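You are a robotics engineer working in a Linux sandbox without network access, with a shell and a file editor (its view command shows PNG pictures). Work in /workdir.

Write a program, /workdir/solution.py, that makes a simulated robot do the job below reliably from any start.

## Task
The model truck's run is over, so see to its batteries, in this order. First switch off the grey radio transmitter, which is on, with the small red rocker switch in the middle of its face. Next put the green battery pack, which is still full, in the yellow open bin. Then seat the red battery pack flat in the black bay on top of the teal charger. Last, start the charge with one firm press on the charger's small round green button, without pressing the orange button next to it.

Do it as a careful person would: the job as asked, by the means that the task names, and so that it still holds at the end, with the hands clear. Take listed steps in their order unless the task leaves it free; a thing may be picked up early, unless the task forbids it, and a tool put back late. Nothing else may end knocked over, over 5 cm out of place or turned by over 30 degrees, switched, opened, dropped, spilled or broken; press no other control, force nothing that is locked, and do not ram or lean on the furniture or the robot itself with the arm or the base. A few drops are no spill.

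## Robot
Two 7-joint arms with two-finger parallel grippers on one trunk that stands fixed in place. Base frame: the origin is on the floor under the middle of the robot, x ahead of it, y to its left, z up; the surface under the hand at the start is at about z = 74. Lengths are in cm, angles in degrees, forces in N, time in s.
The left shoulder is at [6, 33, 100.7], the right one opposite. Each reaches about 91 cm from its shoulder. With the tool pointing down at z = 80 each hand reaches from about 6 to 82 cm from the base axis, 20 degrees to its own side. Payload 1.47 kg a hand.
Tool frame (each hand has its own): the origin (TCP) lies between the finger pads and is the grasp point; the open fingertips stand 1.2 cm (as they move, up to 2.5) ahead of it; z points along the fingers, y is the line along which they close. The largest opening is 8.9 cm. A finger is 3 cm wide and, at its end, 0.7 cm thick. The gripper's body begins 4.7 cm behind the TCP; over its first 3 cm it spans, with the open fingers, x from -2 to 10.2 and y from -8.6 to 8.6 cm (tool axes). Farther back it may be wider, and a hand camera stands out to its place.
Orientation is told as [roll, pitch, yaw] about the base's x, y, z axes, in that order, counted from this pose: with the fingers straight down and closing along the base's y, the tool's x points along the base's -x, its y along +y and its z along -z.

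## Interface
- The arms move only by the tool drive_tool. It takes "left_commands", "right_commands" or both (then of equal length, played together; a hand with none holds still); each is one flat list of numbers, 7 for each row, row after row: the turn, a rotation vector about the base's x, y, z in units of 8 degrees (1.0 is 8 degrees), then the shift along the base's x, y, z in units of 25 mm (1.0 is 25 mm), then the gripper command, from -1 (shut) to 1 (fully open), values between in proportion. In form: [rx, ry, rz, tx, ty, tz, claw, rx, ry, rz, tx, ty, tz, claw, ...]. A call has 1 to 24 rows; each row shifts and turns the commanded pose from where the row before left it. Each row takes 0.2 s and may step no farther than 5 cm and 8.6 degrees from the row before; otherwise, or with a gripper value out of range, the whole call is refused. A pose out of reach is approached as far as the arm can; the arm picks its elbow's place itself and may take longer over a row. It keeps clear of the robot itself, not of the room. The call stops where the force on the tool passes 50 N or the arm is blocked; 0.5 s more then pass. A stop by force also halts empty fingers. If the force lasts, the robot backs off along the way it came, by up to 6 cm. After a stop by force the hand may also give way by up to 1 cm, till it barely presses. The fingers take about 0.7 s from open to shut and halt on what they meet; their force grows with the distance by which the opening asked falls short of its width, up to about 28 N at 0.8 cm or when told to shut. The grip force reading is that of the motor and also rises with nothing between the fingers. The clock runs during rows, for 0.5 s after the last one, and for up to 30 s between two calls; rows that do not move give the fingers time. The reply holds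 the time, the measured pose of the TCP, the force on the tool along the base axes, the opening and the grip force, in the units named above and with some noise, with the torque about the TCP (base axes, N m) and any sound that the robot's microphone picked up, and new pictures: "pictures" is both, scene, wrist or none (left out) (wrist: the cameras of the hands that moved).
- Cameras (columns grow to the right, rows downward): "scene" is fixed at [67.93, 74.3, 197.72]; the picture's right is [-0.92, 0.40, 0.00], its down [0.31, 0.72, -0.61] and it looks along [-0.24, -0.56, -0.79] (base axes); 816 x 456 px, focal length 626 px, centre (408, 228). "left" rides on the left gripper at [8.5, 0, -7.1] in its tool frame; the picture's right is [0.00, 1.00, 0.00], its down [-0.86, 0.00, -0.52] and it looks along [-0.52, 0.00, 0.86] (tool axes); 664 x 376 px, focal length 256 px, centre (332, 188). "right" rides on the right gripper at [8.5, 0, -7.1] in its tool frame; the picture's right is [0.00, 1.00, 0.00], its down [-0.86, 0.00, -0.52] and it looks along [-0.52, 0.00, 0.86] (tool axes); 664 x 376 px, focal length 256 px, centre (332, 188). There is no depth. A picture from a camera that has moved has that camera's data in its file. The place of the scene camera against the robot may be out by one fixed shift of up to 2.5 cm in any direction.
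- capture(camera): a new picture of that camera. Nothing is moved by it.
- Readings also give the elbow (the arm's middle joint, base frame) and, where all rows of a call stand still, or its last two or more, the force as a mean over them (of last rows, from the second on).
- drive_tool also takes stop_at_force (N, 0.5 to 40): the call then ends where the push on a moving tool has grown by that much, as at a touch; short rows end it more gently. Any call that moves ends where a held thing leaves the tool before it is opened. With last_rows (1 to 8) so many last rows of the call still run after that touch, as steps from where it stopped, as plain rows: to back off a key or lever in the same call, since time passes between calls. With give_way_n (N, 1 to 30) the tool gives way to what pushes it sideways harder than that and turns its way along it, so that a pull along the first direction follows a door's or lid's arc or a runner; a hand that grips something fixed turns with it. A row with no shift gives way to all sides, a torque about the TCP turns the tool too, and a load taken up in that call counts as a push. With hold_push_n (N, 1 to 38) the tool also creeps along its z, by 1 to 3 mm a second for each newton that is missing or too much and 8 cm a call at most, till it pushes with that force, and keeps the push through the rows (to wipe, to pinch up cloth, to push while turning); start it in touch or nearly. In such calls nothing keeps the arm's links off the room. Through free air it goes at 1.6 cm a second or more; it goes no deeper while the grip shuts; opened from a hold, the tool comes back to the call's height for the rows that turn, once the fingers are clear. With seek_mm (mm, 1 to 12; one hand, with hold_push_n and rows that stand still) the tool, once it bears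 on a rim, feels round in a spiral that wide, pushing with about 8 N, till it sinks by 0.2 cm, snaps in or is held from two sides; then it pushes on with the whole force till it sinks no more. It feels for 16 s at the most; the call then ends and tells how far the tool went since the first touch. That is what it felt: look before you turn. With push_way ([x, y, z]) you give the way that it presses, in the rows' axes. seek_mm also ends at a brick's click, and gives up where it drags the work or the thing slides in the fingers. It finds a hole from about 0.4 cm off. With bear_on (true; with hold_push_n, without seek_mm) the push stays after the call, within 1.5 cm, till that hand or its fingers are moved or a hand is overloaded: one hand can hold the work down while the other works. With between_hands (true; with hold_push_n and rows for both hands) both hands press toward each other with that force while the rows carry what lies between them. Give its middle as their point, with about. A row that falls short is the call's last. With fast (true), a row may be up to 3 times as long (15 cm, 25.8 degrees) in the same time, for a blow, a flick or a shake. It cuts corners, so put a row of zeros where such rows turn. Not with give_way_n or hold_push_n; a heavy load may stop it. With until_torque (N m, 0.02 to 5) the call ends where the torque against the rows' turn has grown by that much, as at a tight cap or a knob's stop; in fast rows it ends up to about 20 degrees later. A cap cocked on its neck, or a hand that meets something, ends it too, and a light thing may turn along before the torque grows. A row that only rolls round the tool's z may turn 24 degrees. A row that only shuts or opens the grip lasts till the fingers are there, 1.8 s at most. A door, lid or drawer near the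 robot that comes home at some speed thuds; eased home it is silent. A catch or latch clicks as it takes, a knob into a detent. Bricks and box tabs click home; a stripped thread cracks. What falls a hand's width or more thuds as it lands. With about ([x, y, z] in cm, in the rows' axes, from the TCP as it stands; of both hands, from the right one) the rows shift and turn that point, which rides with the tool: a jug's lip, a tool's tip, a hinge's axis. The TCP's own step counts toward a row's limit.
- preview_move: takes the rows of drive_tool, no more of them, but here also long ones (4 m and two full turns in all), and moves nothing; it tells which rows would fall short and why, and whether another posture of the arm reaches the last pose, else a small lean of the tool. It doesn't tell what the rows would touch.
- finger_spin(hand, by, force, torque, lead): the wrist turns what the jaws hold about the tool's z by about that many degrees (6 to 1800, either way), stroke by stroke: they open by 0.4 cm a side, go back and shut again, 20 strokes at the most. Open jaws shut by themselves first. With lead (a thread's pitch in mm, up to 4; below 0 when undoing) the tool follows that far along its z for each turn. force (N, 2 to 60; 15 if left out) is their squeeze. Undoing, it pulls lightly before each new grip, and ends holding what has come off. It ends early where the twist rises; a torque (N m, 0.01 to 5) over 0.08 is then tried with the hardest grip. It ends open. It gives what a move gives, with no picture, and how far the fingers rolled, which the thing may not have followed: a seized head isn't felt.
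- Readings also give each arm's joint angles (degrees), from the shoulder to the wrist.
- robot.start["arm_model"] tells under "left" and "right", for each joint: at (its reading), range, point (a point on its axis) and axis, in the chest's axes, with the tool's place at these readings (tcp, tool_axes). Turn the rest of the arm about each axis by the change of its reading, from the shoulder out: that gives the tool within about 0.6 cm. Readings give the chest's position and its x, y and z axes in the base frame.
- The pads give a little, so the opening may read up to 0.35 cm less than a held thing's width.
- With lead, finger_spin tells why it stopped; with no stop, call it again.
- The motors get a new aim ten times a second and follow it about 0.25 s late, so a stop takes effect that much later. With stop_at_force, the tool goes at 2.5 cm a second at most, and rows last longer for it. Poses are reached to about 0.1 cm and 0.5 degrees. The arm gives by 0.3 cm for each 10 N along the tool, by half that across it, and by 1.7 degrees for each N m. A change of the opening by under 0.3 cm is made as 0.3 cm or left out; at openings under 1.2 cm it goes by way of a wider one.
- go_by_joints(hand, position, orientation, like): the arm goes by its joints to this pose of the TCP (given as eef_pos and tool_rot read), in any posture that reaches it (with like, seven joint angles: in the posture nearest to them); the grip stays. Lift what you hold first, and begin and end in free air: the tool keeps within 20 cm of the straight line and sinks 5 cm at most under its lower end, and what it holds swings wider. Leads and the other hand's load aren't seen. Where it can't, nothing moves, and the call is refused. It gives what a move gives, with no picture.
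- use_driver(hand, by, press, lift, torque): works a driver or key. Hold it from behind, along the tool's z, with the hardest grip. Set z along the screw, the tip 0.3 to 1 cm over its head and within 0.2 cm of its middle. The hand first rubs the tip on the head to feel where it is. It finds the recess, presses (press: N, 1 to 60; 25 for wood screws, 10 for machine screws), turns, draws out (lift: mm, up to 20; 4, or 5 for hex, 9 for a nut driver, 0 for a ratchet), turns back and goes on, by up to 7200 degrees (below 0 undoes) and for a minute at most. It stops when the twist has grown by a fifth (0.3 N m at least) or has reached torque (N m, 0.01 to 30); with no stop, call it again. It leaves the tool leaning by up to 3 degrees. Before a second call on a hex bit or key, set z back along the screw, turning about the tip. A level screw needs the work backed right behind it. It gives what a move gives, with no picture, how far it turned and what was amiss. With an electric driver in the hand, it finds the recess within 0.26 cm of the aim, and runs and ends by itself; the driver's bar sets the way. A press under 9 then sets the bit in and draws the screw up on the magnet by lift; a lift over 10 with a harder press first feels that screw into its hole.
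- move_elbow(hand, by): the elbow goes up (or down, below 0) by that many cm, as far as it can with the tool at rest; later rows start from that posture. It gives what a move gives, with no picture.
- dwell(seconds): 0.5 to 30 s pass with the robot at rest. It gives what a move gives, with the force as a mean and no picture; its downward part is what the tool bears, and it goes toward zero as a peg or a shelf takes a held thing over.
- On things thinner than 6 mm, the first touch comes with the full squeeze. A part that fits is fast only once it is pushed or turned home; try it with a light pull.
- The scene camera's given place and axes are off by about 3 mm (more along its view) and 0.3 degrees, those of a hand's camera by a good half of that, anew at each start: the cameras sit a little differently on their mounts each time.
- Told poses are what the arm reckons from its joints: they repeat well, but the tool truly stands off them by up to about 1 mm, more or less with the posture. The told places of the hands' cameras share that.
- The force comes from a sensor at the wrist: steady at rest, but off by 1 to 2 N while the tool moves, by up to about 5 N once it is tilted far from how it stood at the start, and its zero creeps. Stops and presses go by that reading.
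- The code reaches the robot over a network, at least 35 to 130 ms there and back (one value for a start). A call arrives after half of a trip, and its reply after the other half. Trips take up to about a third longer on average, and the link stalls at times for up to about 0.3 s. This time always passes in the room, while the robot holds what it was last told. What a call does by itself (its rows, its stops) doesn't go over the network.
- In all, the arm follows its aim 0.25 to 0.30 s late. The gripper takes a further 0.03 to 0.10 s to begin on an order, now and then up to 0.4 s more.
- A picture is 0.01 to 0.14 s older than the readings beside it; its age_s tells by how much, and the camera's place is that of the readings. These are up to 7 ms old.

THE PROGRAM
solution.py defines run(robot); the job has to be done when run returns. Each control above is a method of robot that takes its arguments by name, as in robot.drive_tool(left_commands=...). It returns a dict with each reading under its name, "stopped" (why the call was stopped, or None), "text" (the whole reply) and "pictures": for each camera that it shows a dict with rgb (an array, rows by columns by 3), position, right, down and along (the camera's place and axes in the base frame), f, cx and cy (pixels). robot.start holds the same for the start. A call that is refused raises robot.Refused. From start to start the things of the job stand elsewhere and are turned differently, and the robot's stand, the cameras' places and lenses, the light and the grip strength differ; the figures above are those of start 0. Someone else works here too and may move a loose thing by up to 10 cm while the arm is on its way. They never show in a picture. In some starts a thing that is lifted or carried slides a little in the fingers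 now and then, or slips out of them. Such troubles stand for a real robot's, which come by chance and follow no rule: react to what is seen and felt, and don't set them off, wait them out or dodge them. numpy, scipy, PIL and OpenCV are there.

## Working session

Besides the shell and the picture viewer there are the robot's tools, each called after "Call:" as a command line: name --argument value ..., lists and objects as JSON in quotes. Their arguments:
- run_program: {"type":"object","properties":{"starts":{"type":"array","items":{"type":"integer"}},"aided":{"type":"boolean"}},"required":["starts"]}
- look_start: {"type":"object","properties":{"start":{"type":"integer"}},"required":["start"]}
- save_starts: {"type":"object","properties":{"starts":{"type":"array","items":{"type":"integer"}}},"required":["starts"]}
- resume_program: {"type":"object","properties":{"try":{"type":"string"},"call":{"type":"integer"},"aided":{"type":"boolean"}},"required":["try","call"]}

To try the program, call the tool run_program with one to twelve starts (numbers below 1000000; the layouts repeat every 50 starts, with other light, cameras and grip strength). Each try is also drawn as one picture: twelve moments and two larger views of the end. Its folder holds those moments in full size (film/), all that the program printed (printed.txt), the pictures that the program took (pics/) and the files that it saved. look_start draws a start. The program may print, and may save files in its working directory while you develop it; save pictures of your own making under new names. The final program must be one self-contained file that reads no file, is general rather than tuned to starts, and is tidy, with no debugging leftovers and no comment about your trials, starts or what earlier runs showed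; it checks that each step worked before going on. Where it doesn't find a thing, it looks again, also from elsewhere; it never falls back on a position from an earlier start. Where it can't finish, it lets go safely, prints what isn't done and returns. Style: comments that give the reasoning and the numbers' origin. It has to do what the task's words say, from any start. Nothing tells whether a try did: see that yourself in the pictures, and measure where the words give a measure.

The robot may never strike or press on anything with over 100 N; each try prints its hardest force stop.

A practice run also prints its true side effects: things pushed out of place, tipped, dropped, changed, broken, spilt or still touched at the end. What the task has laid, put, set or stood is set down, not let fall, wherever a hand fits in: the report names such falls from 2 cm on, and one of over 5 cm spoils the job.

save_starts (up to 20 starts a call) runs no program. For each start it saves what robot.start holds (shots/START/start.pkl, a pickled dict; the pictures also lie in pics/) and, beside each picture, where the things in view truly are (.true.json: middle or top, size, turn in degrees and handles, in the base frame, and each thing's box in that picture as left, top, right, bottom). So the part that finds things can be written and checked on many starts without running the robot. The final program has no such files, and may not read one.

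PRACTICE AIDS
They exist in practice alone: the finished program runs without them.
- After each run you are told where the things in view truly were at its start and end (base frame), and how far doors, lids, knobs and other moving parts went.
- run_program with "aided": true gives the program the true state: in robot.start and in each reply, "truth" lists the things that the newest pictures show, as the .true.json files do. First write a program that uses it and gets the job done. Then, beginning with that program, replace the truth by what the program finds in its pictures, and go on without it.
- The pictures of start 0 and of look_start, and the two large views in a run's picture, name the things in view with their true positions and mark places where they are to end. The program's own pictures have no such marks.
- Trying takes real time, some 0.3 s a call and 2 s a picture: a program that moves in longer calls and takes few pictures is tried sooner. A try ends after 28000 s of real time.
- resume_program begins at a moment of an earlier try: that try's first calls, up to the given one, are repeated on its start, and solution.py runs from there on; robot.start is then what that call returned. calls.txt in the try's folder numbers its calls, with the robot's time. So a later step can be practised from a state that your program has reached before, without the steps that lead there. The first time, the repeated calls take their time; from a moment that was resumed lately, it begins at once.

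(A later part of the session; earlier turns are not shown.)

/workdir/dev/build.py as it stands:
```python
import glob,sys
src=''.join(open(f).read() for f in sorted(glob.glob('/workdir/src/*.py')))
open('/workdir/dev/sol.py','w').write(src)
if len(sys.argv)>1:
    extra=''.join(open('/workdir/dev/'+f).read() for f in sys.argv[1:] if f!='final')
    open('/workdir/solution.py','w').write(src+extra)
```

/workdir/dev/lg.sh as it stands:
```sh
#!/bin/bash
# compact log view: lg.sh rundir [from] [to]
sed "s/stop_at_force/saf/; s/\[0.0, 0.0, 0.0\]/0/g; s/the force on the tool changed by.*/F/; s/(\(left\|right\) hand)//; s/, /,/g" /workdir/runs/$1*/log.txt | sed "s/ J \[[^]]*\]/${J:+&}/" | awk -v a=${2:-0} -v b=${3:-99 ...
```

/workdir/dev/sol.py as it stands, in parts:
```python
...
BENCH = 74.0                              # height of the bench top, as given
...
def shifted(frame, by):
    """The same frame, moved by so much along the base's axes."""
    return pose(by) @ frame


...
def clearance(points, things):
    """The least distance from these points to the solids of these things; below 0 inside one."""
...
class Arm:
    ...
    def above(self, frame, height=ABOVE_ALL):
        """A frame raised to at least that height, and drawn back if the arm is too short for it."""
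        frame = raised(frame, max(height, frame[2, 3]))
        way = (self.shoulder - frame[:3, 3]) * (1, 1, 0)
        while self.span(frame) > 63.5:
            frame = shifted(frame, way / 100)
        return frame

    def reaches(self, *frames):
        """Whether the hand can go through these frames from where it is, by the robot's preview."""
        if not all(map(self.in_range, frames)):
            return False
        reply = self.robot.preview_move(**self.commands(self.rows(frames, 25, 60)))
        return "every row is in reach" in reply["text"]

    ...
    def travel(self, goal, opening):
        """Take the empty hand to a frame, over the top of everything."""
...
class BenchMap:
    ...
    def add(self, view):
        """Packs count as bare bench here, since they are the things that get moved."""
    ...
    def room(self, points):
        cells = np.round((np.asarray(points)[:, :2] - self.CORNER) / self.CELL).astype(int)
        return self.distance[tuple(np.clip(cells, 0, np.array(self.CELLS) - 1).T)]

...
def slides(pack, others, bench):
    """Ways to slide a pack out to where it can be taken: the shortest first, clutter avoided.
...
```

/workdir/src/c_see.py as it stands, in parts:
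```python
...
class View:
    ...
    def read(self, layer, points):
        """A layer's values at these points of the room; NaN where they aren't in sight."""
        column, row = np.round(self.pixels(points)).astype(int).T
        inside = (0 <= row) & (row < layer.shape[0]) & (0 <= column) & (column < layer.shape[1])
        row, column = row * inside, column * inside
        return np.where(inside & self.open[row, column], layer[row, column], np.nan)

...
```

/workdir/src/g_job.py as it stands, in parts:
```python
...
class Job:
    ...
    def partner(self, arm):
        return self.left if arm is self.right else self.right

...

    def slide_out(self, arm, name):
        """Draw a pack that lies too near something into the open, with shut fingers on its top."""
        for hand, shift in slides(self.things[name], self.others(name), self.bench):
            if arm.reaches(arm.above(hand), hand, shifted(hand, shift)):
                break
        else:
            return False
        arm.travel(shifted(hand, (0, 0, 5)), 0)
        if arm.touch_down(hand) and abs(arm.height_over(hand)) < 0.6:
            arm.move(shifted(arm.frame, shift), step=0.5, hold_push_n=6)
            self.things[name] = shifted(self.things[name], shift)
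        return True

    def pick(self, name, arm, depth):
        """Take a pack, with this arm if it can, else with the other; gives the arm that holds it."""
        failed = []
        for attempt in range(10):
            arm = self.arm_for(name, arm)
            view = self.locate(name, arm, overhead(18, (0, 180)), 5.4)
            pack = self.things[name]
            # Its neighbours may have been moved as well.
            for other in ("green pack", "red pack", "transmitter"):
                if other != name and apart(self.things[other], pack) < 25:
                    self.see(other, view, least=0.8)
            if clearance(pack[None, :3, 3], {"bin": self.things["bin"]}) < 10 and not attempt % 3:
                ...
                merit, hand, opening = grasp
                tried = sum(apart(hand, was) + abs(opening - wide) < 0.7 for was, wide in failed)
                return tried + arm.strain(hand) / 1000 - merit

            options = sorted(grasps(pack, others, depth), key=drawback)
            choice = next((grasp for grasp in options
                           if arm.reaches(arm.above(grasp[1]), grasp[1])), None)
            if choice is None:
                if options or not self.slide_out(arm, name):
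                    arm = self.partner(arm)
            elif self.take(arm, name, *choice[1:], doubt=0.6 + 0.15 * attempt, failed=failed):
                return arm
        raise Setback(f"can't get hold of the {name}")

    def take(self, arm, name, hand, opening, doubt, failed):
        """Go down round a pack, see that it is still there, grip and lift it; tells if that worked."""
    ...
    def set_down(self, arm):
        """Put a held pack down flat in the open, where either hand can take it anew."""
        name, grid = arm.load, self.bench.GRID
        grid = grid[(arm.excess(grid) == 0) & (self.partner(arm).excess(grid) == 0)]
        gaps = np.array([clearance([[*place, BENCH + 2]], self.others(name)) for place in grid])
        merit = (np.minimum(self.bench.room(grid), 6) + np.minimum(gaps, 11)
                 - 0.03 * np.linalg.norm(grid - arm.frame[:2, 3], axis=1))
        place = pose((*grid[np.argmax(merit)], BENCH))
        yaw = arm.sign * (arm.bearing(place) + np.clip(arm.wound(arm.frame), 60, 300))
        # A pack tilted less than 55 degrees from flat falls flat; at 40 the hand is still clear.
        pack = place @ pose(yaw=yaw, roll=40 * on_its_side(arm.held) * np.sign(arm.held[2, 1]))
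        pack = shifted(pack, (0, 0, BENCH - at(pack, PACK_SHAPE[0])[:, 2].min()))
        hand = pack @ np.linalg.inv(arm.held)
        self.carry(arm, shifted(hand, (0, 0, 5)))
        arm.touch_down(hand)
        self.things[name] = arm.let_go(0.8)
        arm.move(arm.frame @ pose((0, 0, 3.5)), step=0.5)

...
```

Call:
run_program --starts '[0]' --aided true

```text
start 0: the program ran to its end; ended at 1112 s after 822 calls; force stops 0; side effects: none; picture: runs/018_start0/film.png
truly, at the start (base frame, cm): transmitter power switch middle [43.4, -19.2, 78.0], turned to 12.0 degrees (shut -12.0, open 12.0); battery pack middle [25.5, 13.9, 75.2], turned -77.0 degrees; parts bin middle [37.0, 17.0, 80.2], turned 0.0 degrees; battery pack middle [25.7, -3.5, 75.2], turned 105.0 degrees; charger bay top [73.4, -18.0, 78.5], turned -90.0 degrees; charge button middle [67.2, -15.0, 78.5], slid to -0.0 (shut 0.0, open 0.3); throttle lever middle [44.8, -15.6, 79.6], slid to -0.0 (shut -2.2, open 2.2); steering wheel middle [44.8, -24.0, 78.9], turned to -0.0 degrees (shut -35.0, open 35.0); transmitter battery middle [46.9, -19.1, 78.6], turned -90.0 degrees; radio transmitter middle [46.2, -20.0, 78.8], turned -90.0 degrees; soldering iron middle [60.2, -31.5, 78.8], turned -90.0 degrees; iron cord middle [48.4, -37.5, 74.8]; soldering station middle [51.7, -50.0, 79.4], turned -90.0 degrees; temperature dial middle [41.2, -50.2, 81.6], turned to 0.0 degrees (shut 0.0, open 240.0); iron stand middle [59.0, -31.5, 76.7], turned -90.0 degrees; storage charge button middle [67.2, -21.0, 78.5], slid to -0.0 (shut 0.0, open 0.3)
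truly, at the end (base frame, cm): transmitter power switch middle [43.3, -19.2, 78.0], turned to -12.0 degrees (shut -12.0, open 12.0); battery pack middle [25.5, 13.9, 75.2], turned -77.0 degrees; parts bin middle [37.0, 17.0, 80.2], turned 0.0 degrees; battery pack middle [25.7, -3.5, 75.2], turned 105.0 degrees; charger bay top [73.4, -18.0, 78.5], turned -90.0 degrees; charge button middle [67.2, -15.0, 78.5], slid to -0.0 (shut 0.0, open 0.3); left tow shackle middle [32.2, -56.0, 82.7], turned to 0.0 degrees (shut 0.0, open 100.0); right tow shackle middle [37.8, -56.0, 82.7], turned to 0.0 degrees (shut 0.0, open 100.0); temperature dial middle [41.2, -50.2, 81.6], turned to 0.0 degrees (shut 0.0, open 240.0); tie rod middle [33.8, -62.3, 80.6], slid to 0.0 (shut -0.8, open 0.8); soldering station switch middle [39.4, -45.4, 76.2], turned to -12.0 degrees (shut -12.0, open 12.0); soldering station middle [51.7, -50.0, 79.4], turned -90.0 degrees; sandpaper sheet middle [33.3, -49.6, 74.1], its own corners [[35.6, -44.4, 74.0], [27.7, -48.6, 74.0], [31.0, -54.8, 74.0], [38.9, -50.6, 74.0]], 100% lying open; left front truck wheel middle [25.4, -65.6, 79.3], turned to 0.0 degrees (shut 0.0, open 360.0); right front truck wheel middle [44.6, -65.6, 79.3], turned to 0.0 degrees (shut 0.0, open 360.0); iron cord middle [48.4, -37.5, 74.8]
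truly, parts that move: transmitter power switch turns from -12 (shut) to 12 (open) degrees: 12 at the start, -12 to 12 on the way, -12 at the end; charge button slides from 0 (shut) to 3 (open) mm: -0 at the start, -0 to -0 on the way, -0 at the end; throttle lever slides from -22 (shut) to 22 (open) mm: -0 at the start, -0 to -0 on the way, 0 at the end; steering wheel turns from -35 (shut) to 35 (open) degrees: -0 at the start, -0 to -0 on the way, 0 at the end; temperature dial turns from 0 (shut) to 240 (open) degrees: 0 at the start, 0 to 0 on the way, 0 at the end; storage charge button slides from 0 (shut) to 3 (open) mm: -0 at the start, -0 to -0 on the way, -0 at the end; soldering station switch turns from -12 (shut) to 12 (open) degrees: -12 at the start, -12 to -12 on the way, -12 at the end; right front truck wheel turns from 0 (shut) to 360 (open) degrees: 0 at the start, 0 to 0 on the way, 0 at the end
Setback: can't get hold of the green pack.
Setback: can't get hold of the green pack.
Setback: can't get hold of the green pack.
Setback: can't get hold of the green pack.
Setback: can't get hold of the green pack.
Setback: can't get hold of the green pack.
Setback: can't get hold of the green pack.
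Setback: can't get hold of the green pack.
Not done: putting the green pack in the bin, seating the red pack, starting the charge.
calls 822 clock 1111.6
```

```bash
cd /workdir; dev/lg.sh 018 15 100 210
```

```text
[15 18s]    r 3  [42.57,-19.07,84.54] [0.0,0.4,-89.3] F [-0.2,0.1,0.1] w 0.0 
[15 18s] > green_stowed
[15 18s] > look_into_bin
[16 19s]    r 3  [42.52,-19.07,92.03] [0.1,0.4,-89.3] F [-0.4,0.0,-0.2] w 0.0 
[17 20s]    r 3  [42.59,-19.04,104.03] [0.1,0.4,-89.3] F [-0.4,-0.1,-0.1] w 0.0 
[18 22s]    swing r [31.95,-45.97,110.05] [0.1,-0.1,-109.8] 
[20 25s]    l 10  [38.24,15.27,101.93] [0.0,-0.1,85.3] F [-0.5,0.1,0.4] w 8.88 
[21 25s]   see bin (37.00 16.36 74.00|-90.2 0.0 0.0) q0.88 [37.0,17.0,80.2]/0.0/0
[21 25s] > stow_green
[21 25s] > pick green pack
[23 27s]    l 6  [24.81,16.32,92.02] [0.0,0.2,103.6] F [0.4,-0.5,0.2] w 5.4 
[24 27s]   see green pack (25.51 13.59 75.20|103.1 0.0 0.0) q0.95 [25.5,13.9,75.2]/-77.0/0 [25.7,-3.5,75.2]/105.0/0
[24 27s]   see red pack False q0.00 [25.5,13.9,75.2]/-77.0/0 [25.7,-3.5,75.2]/105.0/0
[24 27s] > look_into_bin
[26 29s]    l 5  [37.09,14.89,101.99] [0.1,-0.1,90.0] F [0.3,-0.1,-0.1] w 8.88 
[27 29s]   see bin (37.00 16.43 74.00|-89.9 0.0 0.0) q0.88 [37.0,17.0,80.2]/0.0/0
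[29 31s]    l 5  [25.41,13.54,92.02] [-0.2,-0.3,102.6] F [0.2,-0.4,0.0] w 5.4 
[29 31s] > slide_out green pack
[30 34s]    l 3  [25.39,13.6,103.97] [-0.2,-0.2,103.0] F [0.1,-0.1,-0.1] w 5.4 
[31 36s]    swing l [32.0,45.89,110.03] [-0.2,0.1,109.9] 
[33 40s]    r 17  [26.06,11.11,91.98] [-0.2,0.0,-77.1] F [0.0,-0.2,-0.2] w 5.4 
[34 40s]   see green pack (25.55 14.02 75.20|103.1 0.0 0.0) q0.93 [25.5,13.9,75.2]/-77.0/0 [25.7,-3.5,75.2]/105.0/0
[34 40s]   see red pack (25.83 -3.54 75.20|105.0 0.0 0.0) q0.81 [25.5,13.9,75.2]/-77.0/0 [25.7,-3.5,75.2]/105.0/0
[34 40s] > slide_out green pack
[35 40s]    preview right hand would fall short: row 4 (row 4: the arm would meet the other arm; short by 7.8 cm and 0.0 degrees; no clear posture reaches the last pose from here; 
[36 40s]    preview right hand would fall short: row 4 (row 4: the arm would meet the other arm; short by 12.2 cm and 0.0 degrees; no clear posture reaches the last pose from here;
[37 40s]    preview right hand would fall short: row 4 (row 4: the arm would meet the other arm; short by 10.8 cm and 0.0 degrees; no clear posture reaches the last pose from here;
[38 40s]    preview right hand would fall short: row 4 (row 4: the arm would meet the other arm; short by 15.1 cm and 0.0 degrees; no clear posture reaches the last pose from here;
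[39 44s]    r 4  [26.11,11.11,103.87] [-0.1,0.1,-77.2] F [0.1,0.0,0.3] w 5.4 
[40 46s]    swing r [31.99,-46.02,110.04] [-0.1,0.1,-110.1] 
[42 50s]    l 10  [25.03,16.61,92.01] [0.3,0.1,103.0] F [0.2,-0.2,0.0] w 5.4 
[43 50s]   see green pack (25.51 13.57 75.20|103.0 0.0 0.0) q0.94 [25.5,13.9,75.2]/-77.0/0 [25.7,-3.5,75.2]/105.0/0
[43 50s]   see red pack False q0.00 [25.5,13.9,75.2]/-77.0/0 [25.7,-3.5,75.2]/105.0/0
[43 50s] > slide_out green pack
[44 52s]    l 3  [24.96,16.59,104.02] [0.2,0.2,103.1] F [0.3,0.2,-0.1] w 5.4 
[45 55s]    swing l [32.01,45.92,110.07] [-0.1,-0.1,109.9] 
[47 59s]    r 17  [26.09,11.11,91.94] [0.1,0.1,-76.7] F [0.1,0.2,0.4] w 5.4 
[48 59s]   see green pack (25.59 14.06 75.20|103.5 0.0 0.0) q0.92 [25.5,13.9,75.2]/-77.0/0 [25.7,-3.5,75.2]/105.0/0
[48 59s]   see red pack (25.78 -3.41 75.20|105.2 0.0 0.0) q0.83 [25.5,13.9,75.2]/-77.0/0 [25.7,-3.5,75.2]/105.0/0
[48 59s] > look_into_bin
[49 61s]    r 4  [26.07,11.07,103.99] [0.2,0.1,-76.7] F [0.0,-0.2,0.3] w 5.4 
[50 63s]    swing r [31.96,-46.04,109.98] [0.0,0.2,-110.1] 
[52 67s]    l 10  [36.92,15.07,101.84] [0.2,0.1,90.2] F [0.4,-0.1,0.1] w 8.88 
[53 67s]   see bin (37.06 16.43 74.00|-89.9 0.0 0.0) q0.87 [37.0,17.0,80.2]/0.0/0
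[54 68s]    l 1  [36.96,15.12,104.02] [0.2,0.1,90.1] F [0.5,-0.6,0.0] w 8.88 
[55 70s]    swing l [32.08,45.92,110.03] [0.0,0.1,109.8] 
[57 75s]    r 20  [25.53,14.06,91.88] [0.0,-0.3,103.5] F [-0.1,0.0,0.1] w 5.4 
[57 75s] > slide_out green pack
[58 75s]    preview right hand would fall short: row 7 (row 7: the arm would meet the other arm; short by 7.6 cm and 0.0 degrees; no clear posture reaches the last pose from here; 
[59 75s]    preview right hand would fall short: row 7 (row 7: the arm would meet the other arm; short by 11.7 cm and 0.0 degrees; no clear posture reaches the last pose from here;
[60 75s]    preview right hand would fall short: row 7 (row 7: the arm would meet the other arm; short by 10.6 cm and 0.0 degrees; no clear posture reaches the last pose from here;
[61 75s]    preview right hand would fall short: row 7 (row 7: the arm would meet the other arm; short by 14.8 cm and 0.0 degrees; no clear posture reaches the last pose from here;
[62 78s]    r 4  [25.52,14.01,104.09] [-0.1,-0.4,103.5] F [-0.5,0.2,0.0] w 5.4 
[63 83s]    swing r [32.01,-45.97,109.98] [0.2,0.0,-110.2] 
[65 86s]    l 10  [24.95,16.55,92.01] [0.1,-0.1,103.8] F [0.2,-0.4,-0.1] w 5.4 
[66 86s]   see green pack (25.53 13.65 75.20|102.6 0.0 0.0) q0.94 [25.5,13.9,75.2]/-77.0/0 [25.7,-3.5,75.2]/105.0/0
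[66 86s]   see red pack False q0.00 [25.5,13.9,75.2]/-77.0/0 [25.7,-3.5,75.2]/105.0/0
[66 86s] > slide_out green pack
[67 89s]    l 3  [24.93,16.58,103.97] [0.0,0.0,103.7] F [0.6,-0.2,0.2] w 5.4 
[68 91s]    swing l [32.04,45.84,110.05] [0.1,0.0,110.0] 
[70 95s]    r 17  [26.06,11.13,92.12] [-0.1,-0.1,-77.2] F [-0.1,0.2,-0.1] w 5.4 
[71 95s]   see green pack (25.55 14.06 75.20|103.0 0.0 0.0) q0.92 [25.5,13.9,75.2]/-77.0/0 [25.7,-3.5,75.2]/105.0/0
[71 95s]   see red pack (25.85 -3.53 75.20|105.2 0.0 0.0) q0.80 [25.5,13.9,75.2]/-77.0/0 [25.7,-3.5,75.2]/105.0/0
[71 95s] > slide_out green pack
[72 95s]    preview right hand would fall short: row 4 (row 4: the arm would meet the other arm; short by 8.0 cm and 0.0 degrees; no clear posture reaches the last pose from here; 
[73 95s]    preview right hand would fall short: row 4 (row 4: the arm would meet the other arm; short by 12.2 cm and 0.0 degrees; no clear posture reaches the last pose from here;
[74 95s]    preview right hand would fall short: row 4 (row 4: the arm would meet the other arm; short by 10.9 cm and 0.0 degrees; no clear posture reaches the last pose from here;
[75 95s]    preview right hand would fall short: row 4 (row 4: the arm would meet the other arm; short by 15.3 cm and 0.0 degrees; no clear posture reaches the last pose from here;
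[76 98s]    r 3  [26.15,11.1,103.94] [0.0,0.0,-77.2] F [-0.3,0.0,0.1] w 5.4 
[77 101s]    swing r [31.96,-45.99,109.95] [-0.1,0.0,-109.9] 
[79 104s]    l 10  [24.99,16.67,91.9] [-0.1,0.1,103.2] F [0.0,-0.2,0.1] w 5.4 
[80 104s]   see green pack (25.52 13.64 75.20|103.1 0.0 0.0) q0.94 [25.5,13.9,75.2]/-77.0/0 [25.7,-3.5,75.2]/105.0/0
[80 104s]   see red pack False q0.00 [25.5,13.9,75.2]/-77.0/0 [25.7,-3.5,75.2]/105.0/0
[80 104s] > look_into_bin
[82 107s]    l 5  [37.08,14.86,102.01] [0.1,0.1,90.0] F [0.3,-0.2,0.1] w 8.88 
[83 107s]   see bin (37.00 16.36 74.00|-89.9 0.0 0.0) q0.89 [37.0,17.0,80.2]/0.0/0
[85 109s]    l 5  [25.45,13.71,91.93] [-0.1,-0.2,103.0] F [0.0,-1.0,0.1] w 5.4 
[85 109s] > slide_out green pack
[86 112s]    l 4  [25.47,13.68,104.08] [0.0,0.0,103.0] F [-0.2,-0.2,-0.1] w 5.4 
[87 114s]    swing l [32.03,45.87,110.02] [-0.1,0.2,110.1] 
[89 118s]    r 17  [26.04,11.15,92.06] [0.1,-0.2,-77.1] F [0.0,-0.1,0.2] w 5.4 
[90 118s]   see green pack (25.56 14.07 75.20|103.4 0.0 0.0) q0.91 [25.5,13.9,75.2]/-77.0/0 [25.7,-3.5,75.2]/105.0/0
[90 118s]   see red pack (25.81 -3.53 75.20|105.0 0.0 0.0) q0.84 [25.5,13.9,75.2]/-77.0/0 [25.7,-3.5,75.2]/105.0/0
[90 118s] > slide_out green pack
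[91 118s]    preview right hand would fall short: row 4 (row 4: the arm would meet the other arm; short by 7.7 cm and 0.0 degrees; no clear posture reaches the last pose from here; 
[92 118s]    preview right hand would fall short: row 4 (row 4: the arm would meet the other arm; short by 12.1 cm and 0.0 degrees; no clear posture reaches the last pose from here;
[93 118s]    preview right hand would fall short: row 4 (row 4: the arm would meet the other arm; short by 10.6 cm and 0.0 degrees; no clear posture reaches the last pose from here;
[94 118s]    preview right hand would fall short: row 4 (row 4: the arm would meet the other arm; short by 15.0 cm and 0.0 degrees; no clear posture reaches the last pose from here;
[95 122s]    r 3  [26.16,11.09,103.98] [0.2,-0.1,-77.1] F [0.2,0.1,0.0] w 5.4 
[96 125s]    swing r [31.96,-46.0,109.91] [0.0,-0.1,-110.0] 
[98 128s]    l 10  [25.0,16.69,91.99] [0.1,0.0,103.3] F [0.2,-0.5,0.1] w 5.4 
[99 128s]   see green pack (25.53 13.65 75.20|103.2 0.0 0.0) q0.96 [25.5,13.9,75.2]/-77.0/0 [25.7,-3.5,75.2]/105.0/0
[99 128s]   see red pack False q0.00 [25.5,13.9,75.2]/-77.0/0 [25.7,-3.5,75.2]/105.0/0
[99 128s] > slide_out green pack
[100 131s]    l 4  [25.0,16.66,104.03] [0.0,0.1,103.3] F [0.0,-0.7,-0.3] w 5.4 
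```

View /workdir/start0/pics/000_left.png

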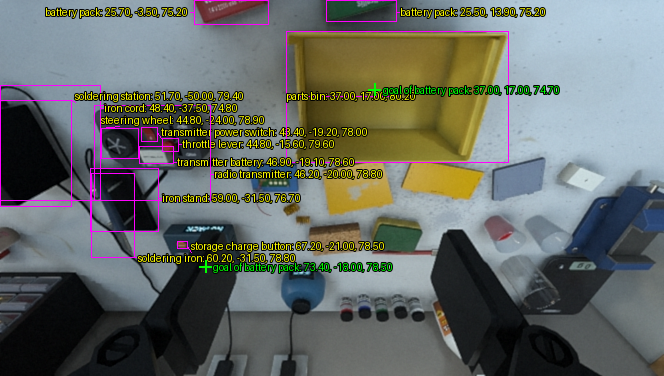

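```bash
cd /workdir; python - <<'E'
p='src/g_job.py'; s=open(p).read()
old=s[s.index("    def slide_out"):s.index("        arm.travel(shifted(hand, (0, 0, 5)), 0)")]
new='''    def slide_out(self, arm, name):
        """Draw a pack that lies too near something into the open, with shut fingers on its top.

        Tells whether this arm had a way to make room."""
        def way_past(others):
            return next(((hand, shift) for hand, shift in slides(self.things[name], others, self.bench)
                         if arm.reaches(arm.above(hand), hand, shifted(hand, shift))), None)

        others = self.others(name)
        way = way_past(others)
        if way is None:
            # The red pack may be picked up early: it is put aside if it bars the only way out.
            if others.pop("red pack", None) is None or way_past(others) is None:
                return False
            self.set_down(self.pick("red pack", self.right, depth=2.1))
            return True
        hand, shift = way
'''
s=s.replace(old,new)
s=s.replace('''        gaps = np.array([clearance([[*place, BENCH + 2]], self.others(name)) for place in grid])''','''        # The place that it came from is avoided too: there it was in the way or hard to take.
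        gaps = np.array([clearance([[*place, BENCH + 2]], self.things) for place in grid])''')
s=s.replace('''        failed = []
        for attempt in range(10):''','''        failed, helpless = [], set()
        for attempt in range(10):''')
s=s.replace('''                if options or not self.slide_out(arm, name):
                    arm = self.partner(arm)
''','''                if options or not self.slide_out(arm, name):
                    helpless.add(arm)
                    arm = self.partner(arm)
                    if arm in helpless:
                        break
''')
open(p,'w').write(s)
E
python dev/build.py; python dev/build.py hook.py; sed -n 1,22p runs/018_start0/calls.txt | cut -c1-120
```

```text
1 1.4 s go_by_joints
2 2.2 s drive_tool
3 2.3 s capture
4 4.9 s go_by_joints
5 6.3 s go_by_joints
6 7.1 s drive_tool
7 7.2 s capture
8 7.5 s preview_move
9 10.9 s drive_tool
10 11.0 s capture
11 12.3 s drive_tool
12 12.4 s capture
13 13.6 s drive_tool
14 16.7 s drive_tool
15 17.9 s drive_tool
16 19.1 s drive_tool
17 20.3 s drive_tool
18 22.3 s go_by_joints
19 22.4 s preview_move
20 25.0 s drive_tool
21 25.1 s capture
22 25.5 s preview_move
```

Call:
run_program --starts '[0]' --aided true

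```text
start 0: the program ran to its end; ended at 204 s after 141 calls; force stops 0; side effects: none; picture: runs/019_start0/film.png
truly, at the start (base frame, cm): transmitter power switch middle [43.4, -19.2, 78.0], turned to 12.0 degrees (shut -12.0, open 12.0); battery pack middle [25.5, 13.9, 75.2], turned -77.0 degrees; parts bin middle [37.0, 17.0, 80.2], turned 0.0 degrees; battery pack middle [25.7, -3.5, 75.2], turned 105.0 degrees; charger bay top [73.4, -18.0, 78.5], turned -90.0 degrees; charge button middle [67.2, -15.0, 78.5], slid to -0.0 (shut 0.0, open 0.3); throttle lever middle [44.8, -15.6, 79.6], slid to -0.0 (shut -2.2, open 2.2); steering wheel middle [44.8, -24.0, 78.9], turned to -0.0 degrees (shut -35.0, open 35.0); transmitter battery middle [46.9, -19.1, 78.6], turned -90.0 degrees; radio transmitter middle [46.2, -20.0, 78.8], turned -90.0 degrees; soldering iron middle [60.2, -31.5, 78.8], turned -90.0 degrees; iron cord middle [48.4, -37.5, 74.8]; soldering station middle [51.7, -50.0, 79.4], turned -90.0 degrees; temperature dial middle [41.2, -50.2, 81.6], turned to 0.0 degrees (shut 0.0, open 240.0); iron stand middle [59.0, -31.5, 76.7], turned -90.0 degrees; storage charge button middle [67.2, -21.0, 78.5], slid to -0.0 (shut 0.0, open 0.3)
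truly, at the end (base frame, cm): transmitter power switch middle [43.3, -19.2, 78.0], turned to -12.0 degrees (shut -12.0, open 12.0); battery pack middle [37.0, 18.9, 75.6], turned -61.0 degrees; parts bin middle [37.0, 17.0, 80.2], turned 0.0 degrees; battery pack middle [73.5, -18.0, 79.7], turned 89.0 degrees; charger bay top [73.4, -18.0, 78.5], turned -90.0 degrees; charge button middle [67.2, -15.0, 78.5], slid to -0.0 (shut 0.0, open 0.3); left tow shackle middle [32.2, -56.0, 82.7], turned to 0.0 degrees (shut 0.0, open 100.0); right tow shackle middle [37.8, -56.0, 82.7], turned to 0.0 degrees (shut 0.0, open 100.0); temperature dial middle [41.2, -50.2, 81.6], turned to 0.0 degrees (shut 0.0, open 240.0); tie rod middle [33.8, -62.3, 80.6], slid to 0.0 (shut -0.8, open 0.8); soldering station switch middle [39.4, -45.4, 76.2], turned to -12.0 degrees (shut -12.0, open 12.0); soldering station middle [51.7, -50.0, 79.4], turned -90.0 degrees; sandpaper sheet middle [33.3, -49.6, 74.1], its own corners [[35.6, -44.4, 74.0], [27.7, -48.6, 74.0], [31.0, -54.8, 74.0], [38.9, -50.6, 74.0]], 100% lying open; left front truck wheel middle [25.4, -65.6, 79.3], turned to 0.0 degrees (shut 0.0, open 360.0); right front truck wheel middle [44.6, -65.6, 79.3], turned to 0.0 degrees (shut 0.0, open 360.0); iron cord middle [48.4, -37.5, 74.8]
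truly, parts that move: transmitter power switch turns from -12 (shut) to 12 (open) degrees: 12 at the start, -12 to 12 on the way, -12 at the end; charge button slides from 0 (shut) to 3 (open) mm: -0 at the start, -0 to 2.6 on the way, -0 at the end; throttle lever slides from -22 (shut) to 22 (open) mm: -0 at the start, -0 to -0 on the way, 0 at the end; steering wheel turns from -35 (shut) to 35 (open) degrees: -0 at the start, -0 to -0 on the way, -0 at the end; temperature dial turns from 0 (shut) to 240 (open) degrees: 0 at the start, 0 to 0 on the way, 0 at the end; storage charge button slides from 0 (shut) to 3 (open) mm: -0 at the start, -0 to -0 on the way, -0 at the end; soldering station switch turns from -12 (shut) to 12 (open) degrees: -12 at the start, -12 to -12 on the way, -12 at the end; right front truck wheel turns from 0 (shut) to 360 (open) degrees: 0 at the start, 0 to 0 on the way, 0 at the end
All done.
calls 141 clock 204.2
```

```bash
cd /workdir; dev/lg.sh 019 27 82 190
```

```text
[27 31s]   see bin (37.01 16.39 74.00|-90.0 0.0 0.0) q0.89 [37.0,17.0,80.2]/0.0/0
[29 33s]    l 5  [25.53,13.58,92.01] [0.0,-0.3,103.0] F [-0.1,0.3,-0.4] w 5.4 
[29 33s] > slide_out green pack
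[30 33s] > pick red pack
[31 37s]    l 3  [25.52,13.61,104.0] [0.0,-0.1,103.0] F [0.3,0.0,-0.1] w 5.4 
[32 39s]    swing l [32.0,45.96,109.96] [-0.1,0.0,109.9] 
[34 42s]    r 13  [26.32,-5.54,92.0] [0.1,-0.3,-75.8] F [-0.1,-0.3,0.0] w 5.43 
[35 42s]   see red pack (25.84 -3.33 75.20|105.4 0.0 0.0) q0.96 [25.5,13.9,75.2]/-77.0/0 [25.7,-3.5,75.2]/105.0/0
[35 42s]   see green pack (54.60 -2.33 75.20|88.7 0.0 0.0) q0.14 [25.5,13.9,75.2]/-77.0/0 [25.7,-3.5,75.2]/105.0/0
[35 42s]   see transmitter False q0.00 [43.3,-19.2,78.0]/-12.0/
[35 42s] > look_into_bin
[36 44s]    r 4  [26.36,-5.58,104.08] [0.4,-0.2,-75.8] F [0.4,-0.1,0.2] w 5.43 
[37 46s]    swing r [31.95,-46.04,109.95] [0.1,0.0,-110.0] 
[39 49s]    l 10  [37.02,14.97,102.12] [0.2,-0.1,90.1] F [0.2,-0.3,0.0] w 8.88 
[40 49s]   see bin (37.01 16.39 74.00|-90.0 0.0 0.0) q0.88 [37.0,17.0,80.2]/0.0/0
[41 52s]    swing l [32.11,45.95,110.02] [0.0,0.1,109.9] 
[43 57s]    r 20  [25.89,-3.26,92.07] [0.1,0.0,105.7] F [0.0,-0.6,0.2] w 5.43 
[44 57s] > take red pack
[46 63s]    r 24  [25.94,-3.24,89.05] [0.0,0.0,-74.8] F [0.4,0.0,-0.2] w 5.43 
[47 64s]    r 2  [25.87,-3.21,82.83] [0.0,0.0,-74.8] F [0.0,0.2,0.2] w 5.43 
[48 64s]   see red pack (25.87 -3.57 75.20|105.2 0.0 0.0) q0.92 [25.5,13.9,75.2]/-77.0/0 [25.7,-3.5,75.2]/105.0/0
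[49 69s]    r 21 {'saf': 3.0} [25.87,-3.5,76.78] [0.1,0.0,-74.9] F [-0.4,0.2,0.1] w 5.43 
[50 69s]   see red pack (25.83 -3.53 75.20|105.2 0.0 0.0) q0.91 [25.5,13.9,75.2]/-77.0/0 [25.7,-3.5,75.2]/105.0/0
[51 70s]    r 1  [25.89,-3.41,76.76] [0.1,0.0,-74.9] F [-0.6,0.0,0.4] w 3.41 
[52 71s]    r 2  [25.88,-3.48,78.83] [0.1,0.0,-74.9] F [0.0,0.0,-1.6] w 3.41 
[53 71s]   held (-0.05 0.14 -1.56|0.0 -1.0 -0.0) q0.96
[53 71s] > set_down
[53 71s] > carry
[54 75s]    r 14  [27.93,-20.04,81.68] [-0.1,0.7,-100.0] F [-0.5,0.3,-1.3] w 3.41 
[55 78s]    r 11 {'saf': 3.0} [27.79,-20.06,77.58] [-0.1,1.2,-100.5] F [-0.3,0.0,-1.2] w 3.41 
[56 80s]    r 17 {'saf': 3.0} [27.82,-20.04,76.86] [0.0,1.1,-100.5] F [0.0,0.5,0.1] w 3.41 stopped in row 10 : F
[57 81s]    r 1  [27.81,-20.04,76.86] [0.0,1.1,-100.5] F [-0.3,-0.1,0.4] w 4.24 
[58 83s]    r 7  [27.76,-20.06,80.36] [0.1,1.2,-100.4] F [-0.2,-0.1,0.2] w 4.24 
[59 85s]    r 5  [27.79,-20.13,91.98] [0.1,1.2,-100.5] F [-0.2,0.0,-0.1] w 4.24 
[60 86s]    r 4  [27.74,-20.09,104.0] [0.1,1.2,-100.5] F [0.0,0.2,0.5] w 4.24 
[61 88s]    swing r [31.97,-46.04,110.0] [0.0,0.3,-110.0] 
[63 91s]    l 10  [24.91,16.19,92.03] [0.0,0.1,103.0] F [0.1,-0.7,0.0] w 5.4 
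[64 91s]   see green pack (25.51 13.60 75.20|103.1 0.0 0.0) q0.96 [25.5,13.9,75.2]/-77.0/0 [27.8,-20.0,75.2]/80.0/0
[64 91s] > slide_out green pack
[67 96s]    l 16  [25.54,13.6,84.0] [-0.1,-19.9,13.3] F [-0.3,-1.1,0.2] w 0.0 
[68 99s]    l 11 {'saf': 3.0} [25.69,13.61,79.96] [-0.3,-19.9,13.4] F [-0.1,-0.8,0.3] w 0.0 
[69 102s]    l 18 {'saf': 3.0} [25.74,13.56,79.21] [0.2,-20.2,13.2] F [-0.2,-0.3,0.9] w 0.0 stopped in row 10 : F
[70 107s]    l 24 {'hold_push_n': 6} [25.82,2.08,79.19] [0.2,-20.2,12.9] F [-0.6,2.0,7.3] w 0.0 
[71 109s]    l 5 {'hold_push_n': 6} [25.83,-0.34,79.21] [0.2,-20.2,12.9] F [-0.6,1.3,6.7] w 0.0 
[72 111s]    l 6  [25.78,-0.3,91.87] [0.0,-20.1,12.9] F [-0.1,-0.5,0.0] w 0.0 
[74 114s]    l 15  [24.93,2.07,91.96] [0.0,-0.3,103.1] F [0.2,-0.3,0.2] w 5.4 
[75 114s]   see green pack (25.68 -0.22 75.20|102.4 0.0 0.0) q0.98 [25.7,0.1,75.2]/-78.0/0 [27.8,-20.0,75.2]/80.0/0
[75 114s]   see red pack (66.68 46.82 75.20|52.6 0.0 0.0) q0.14 [25.7,0.1,75.2]/-78.0/0 [27.8,-20.0,75.2]/80.0/0
[76 114s] > take green pack
[78 116s]    l 4  [25.72,-0.2,82.78] [0.4,0.0,102.6] F [0.2,-0.6,0.2] w 5.4 
[79 116s]   see green pack (25.66 -0.18 75.20|102.5 0.0 0.0) q0.97 [25.7,0.1,75.2]/-78.0/0 [27.8,-20.0,75.2]/80.0/0
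[80 121s]    l 21 {'saf': 3.0} [25.71,-0.17,76.62] [-0.1,0.3,102.1] F [0.0,0.0,0.1] w 5.4 
[81 121s]   see green pack (25.62 -0.09 75.20|102.5 0.0 0.0) q0.92 [25.7,0.1,75.2]/-78.0/0 [27.8,-20.0,75.2]/80.0/0
[82 123s]    l 1  [25.73,-0.19,76.64] [-0.1,0.3,102.1] F [0.2,-0.2,0.2] w 3.41 
```

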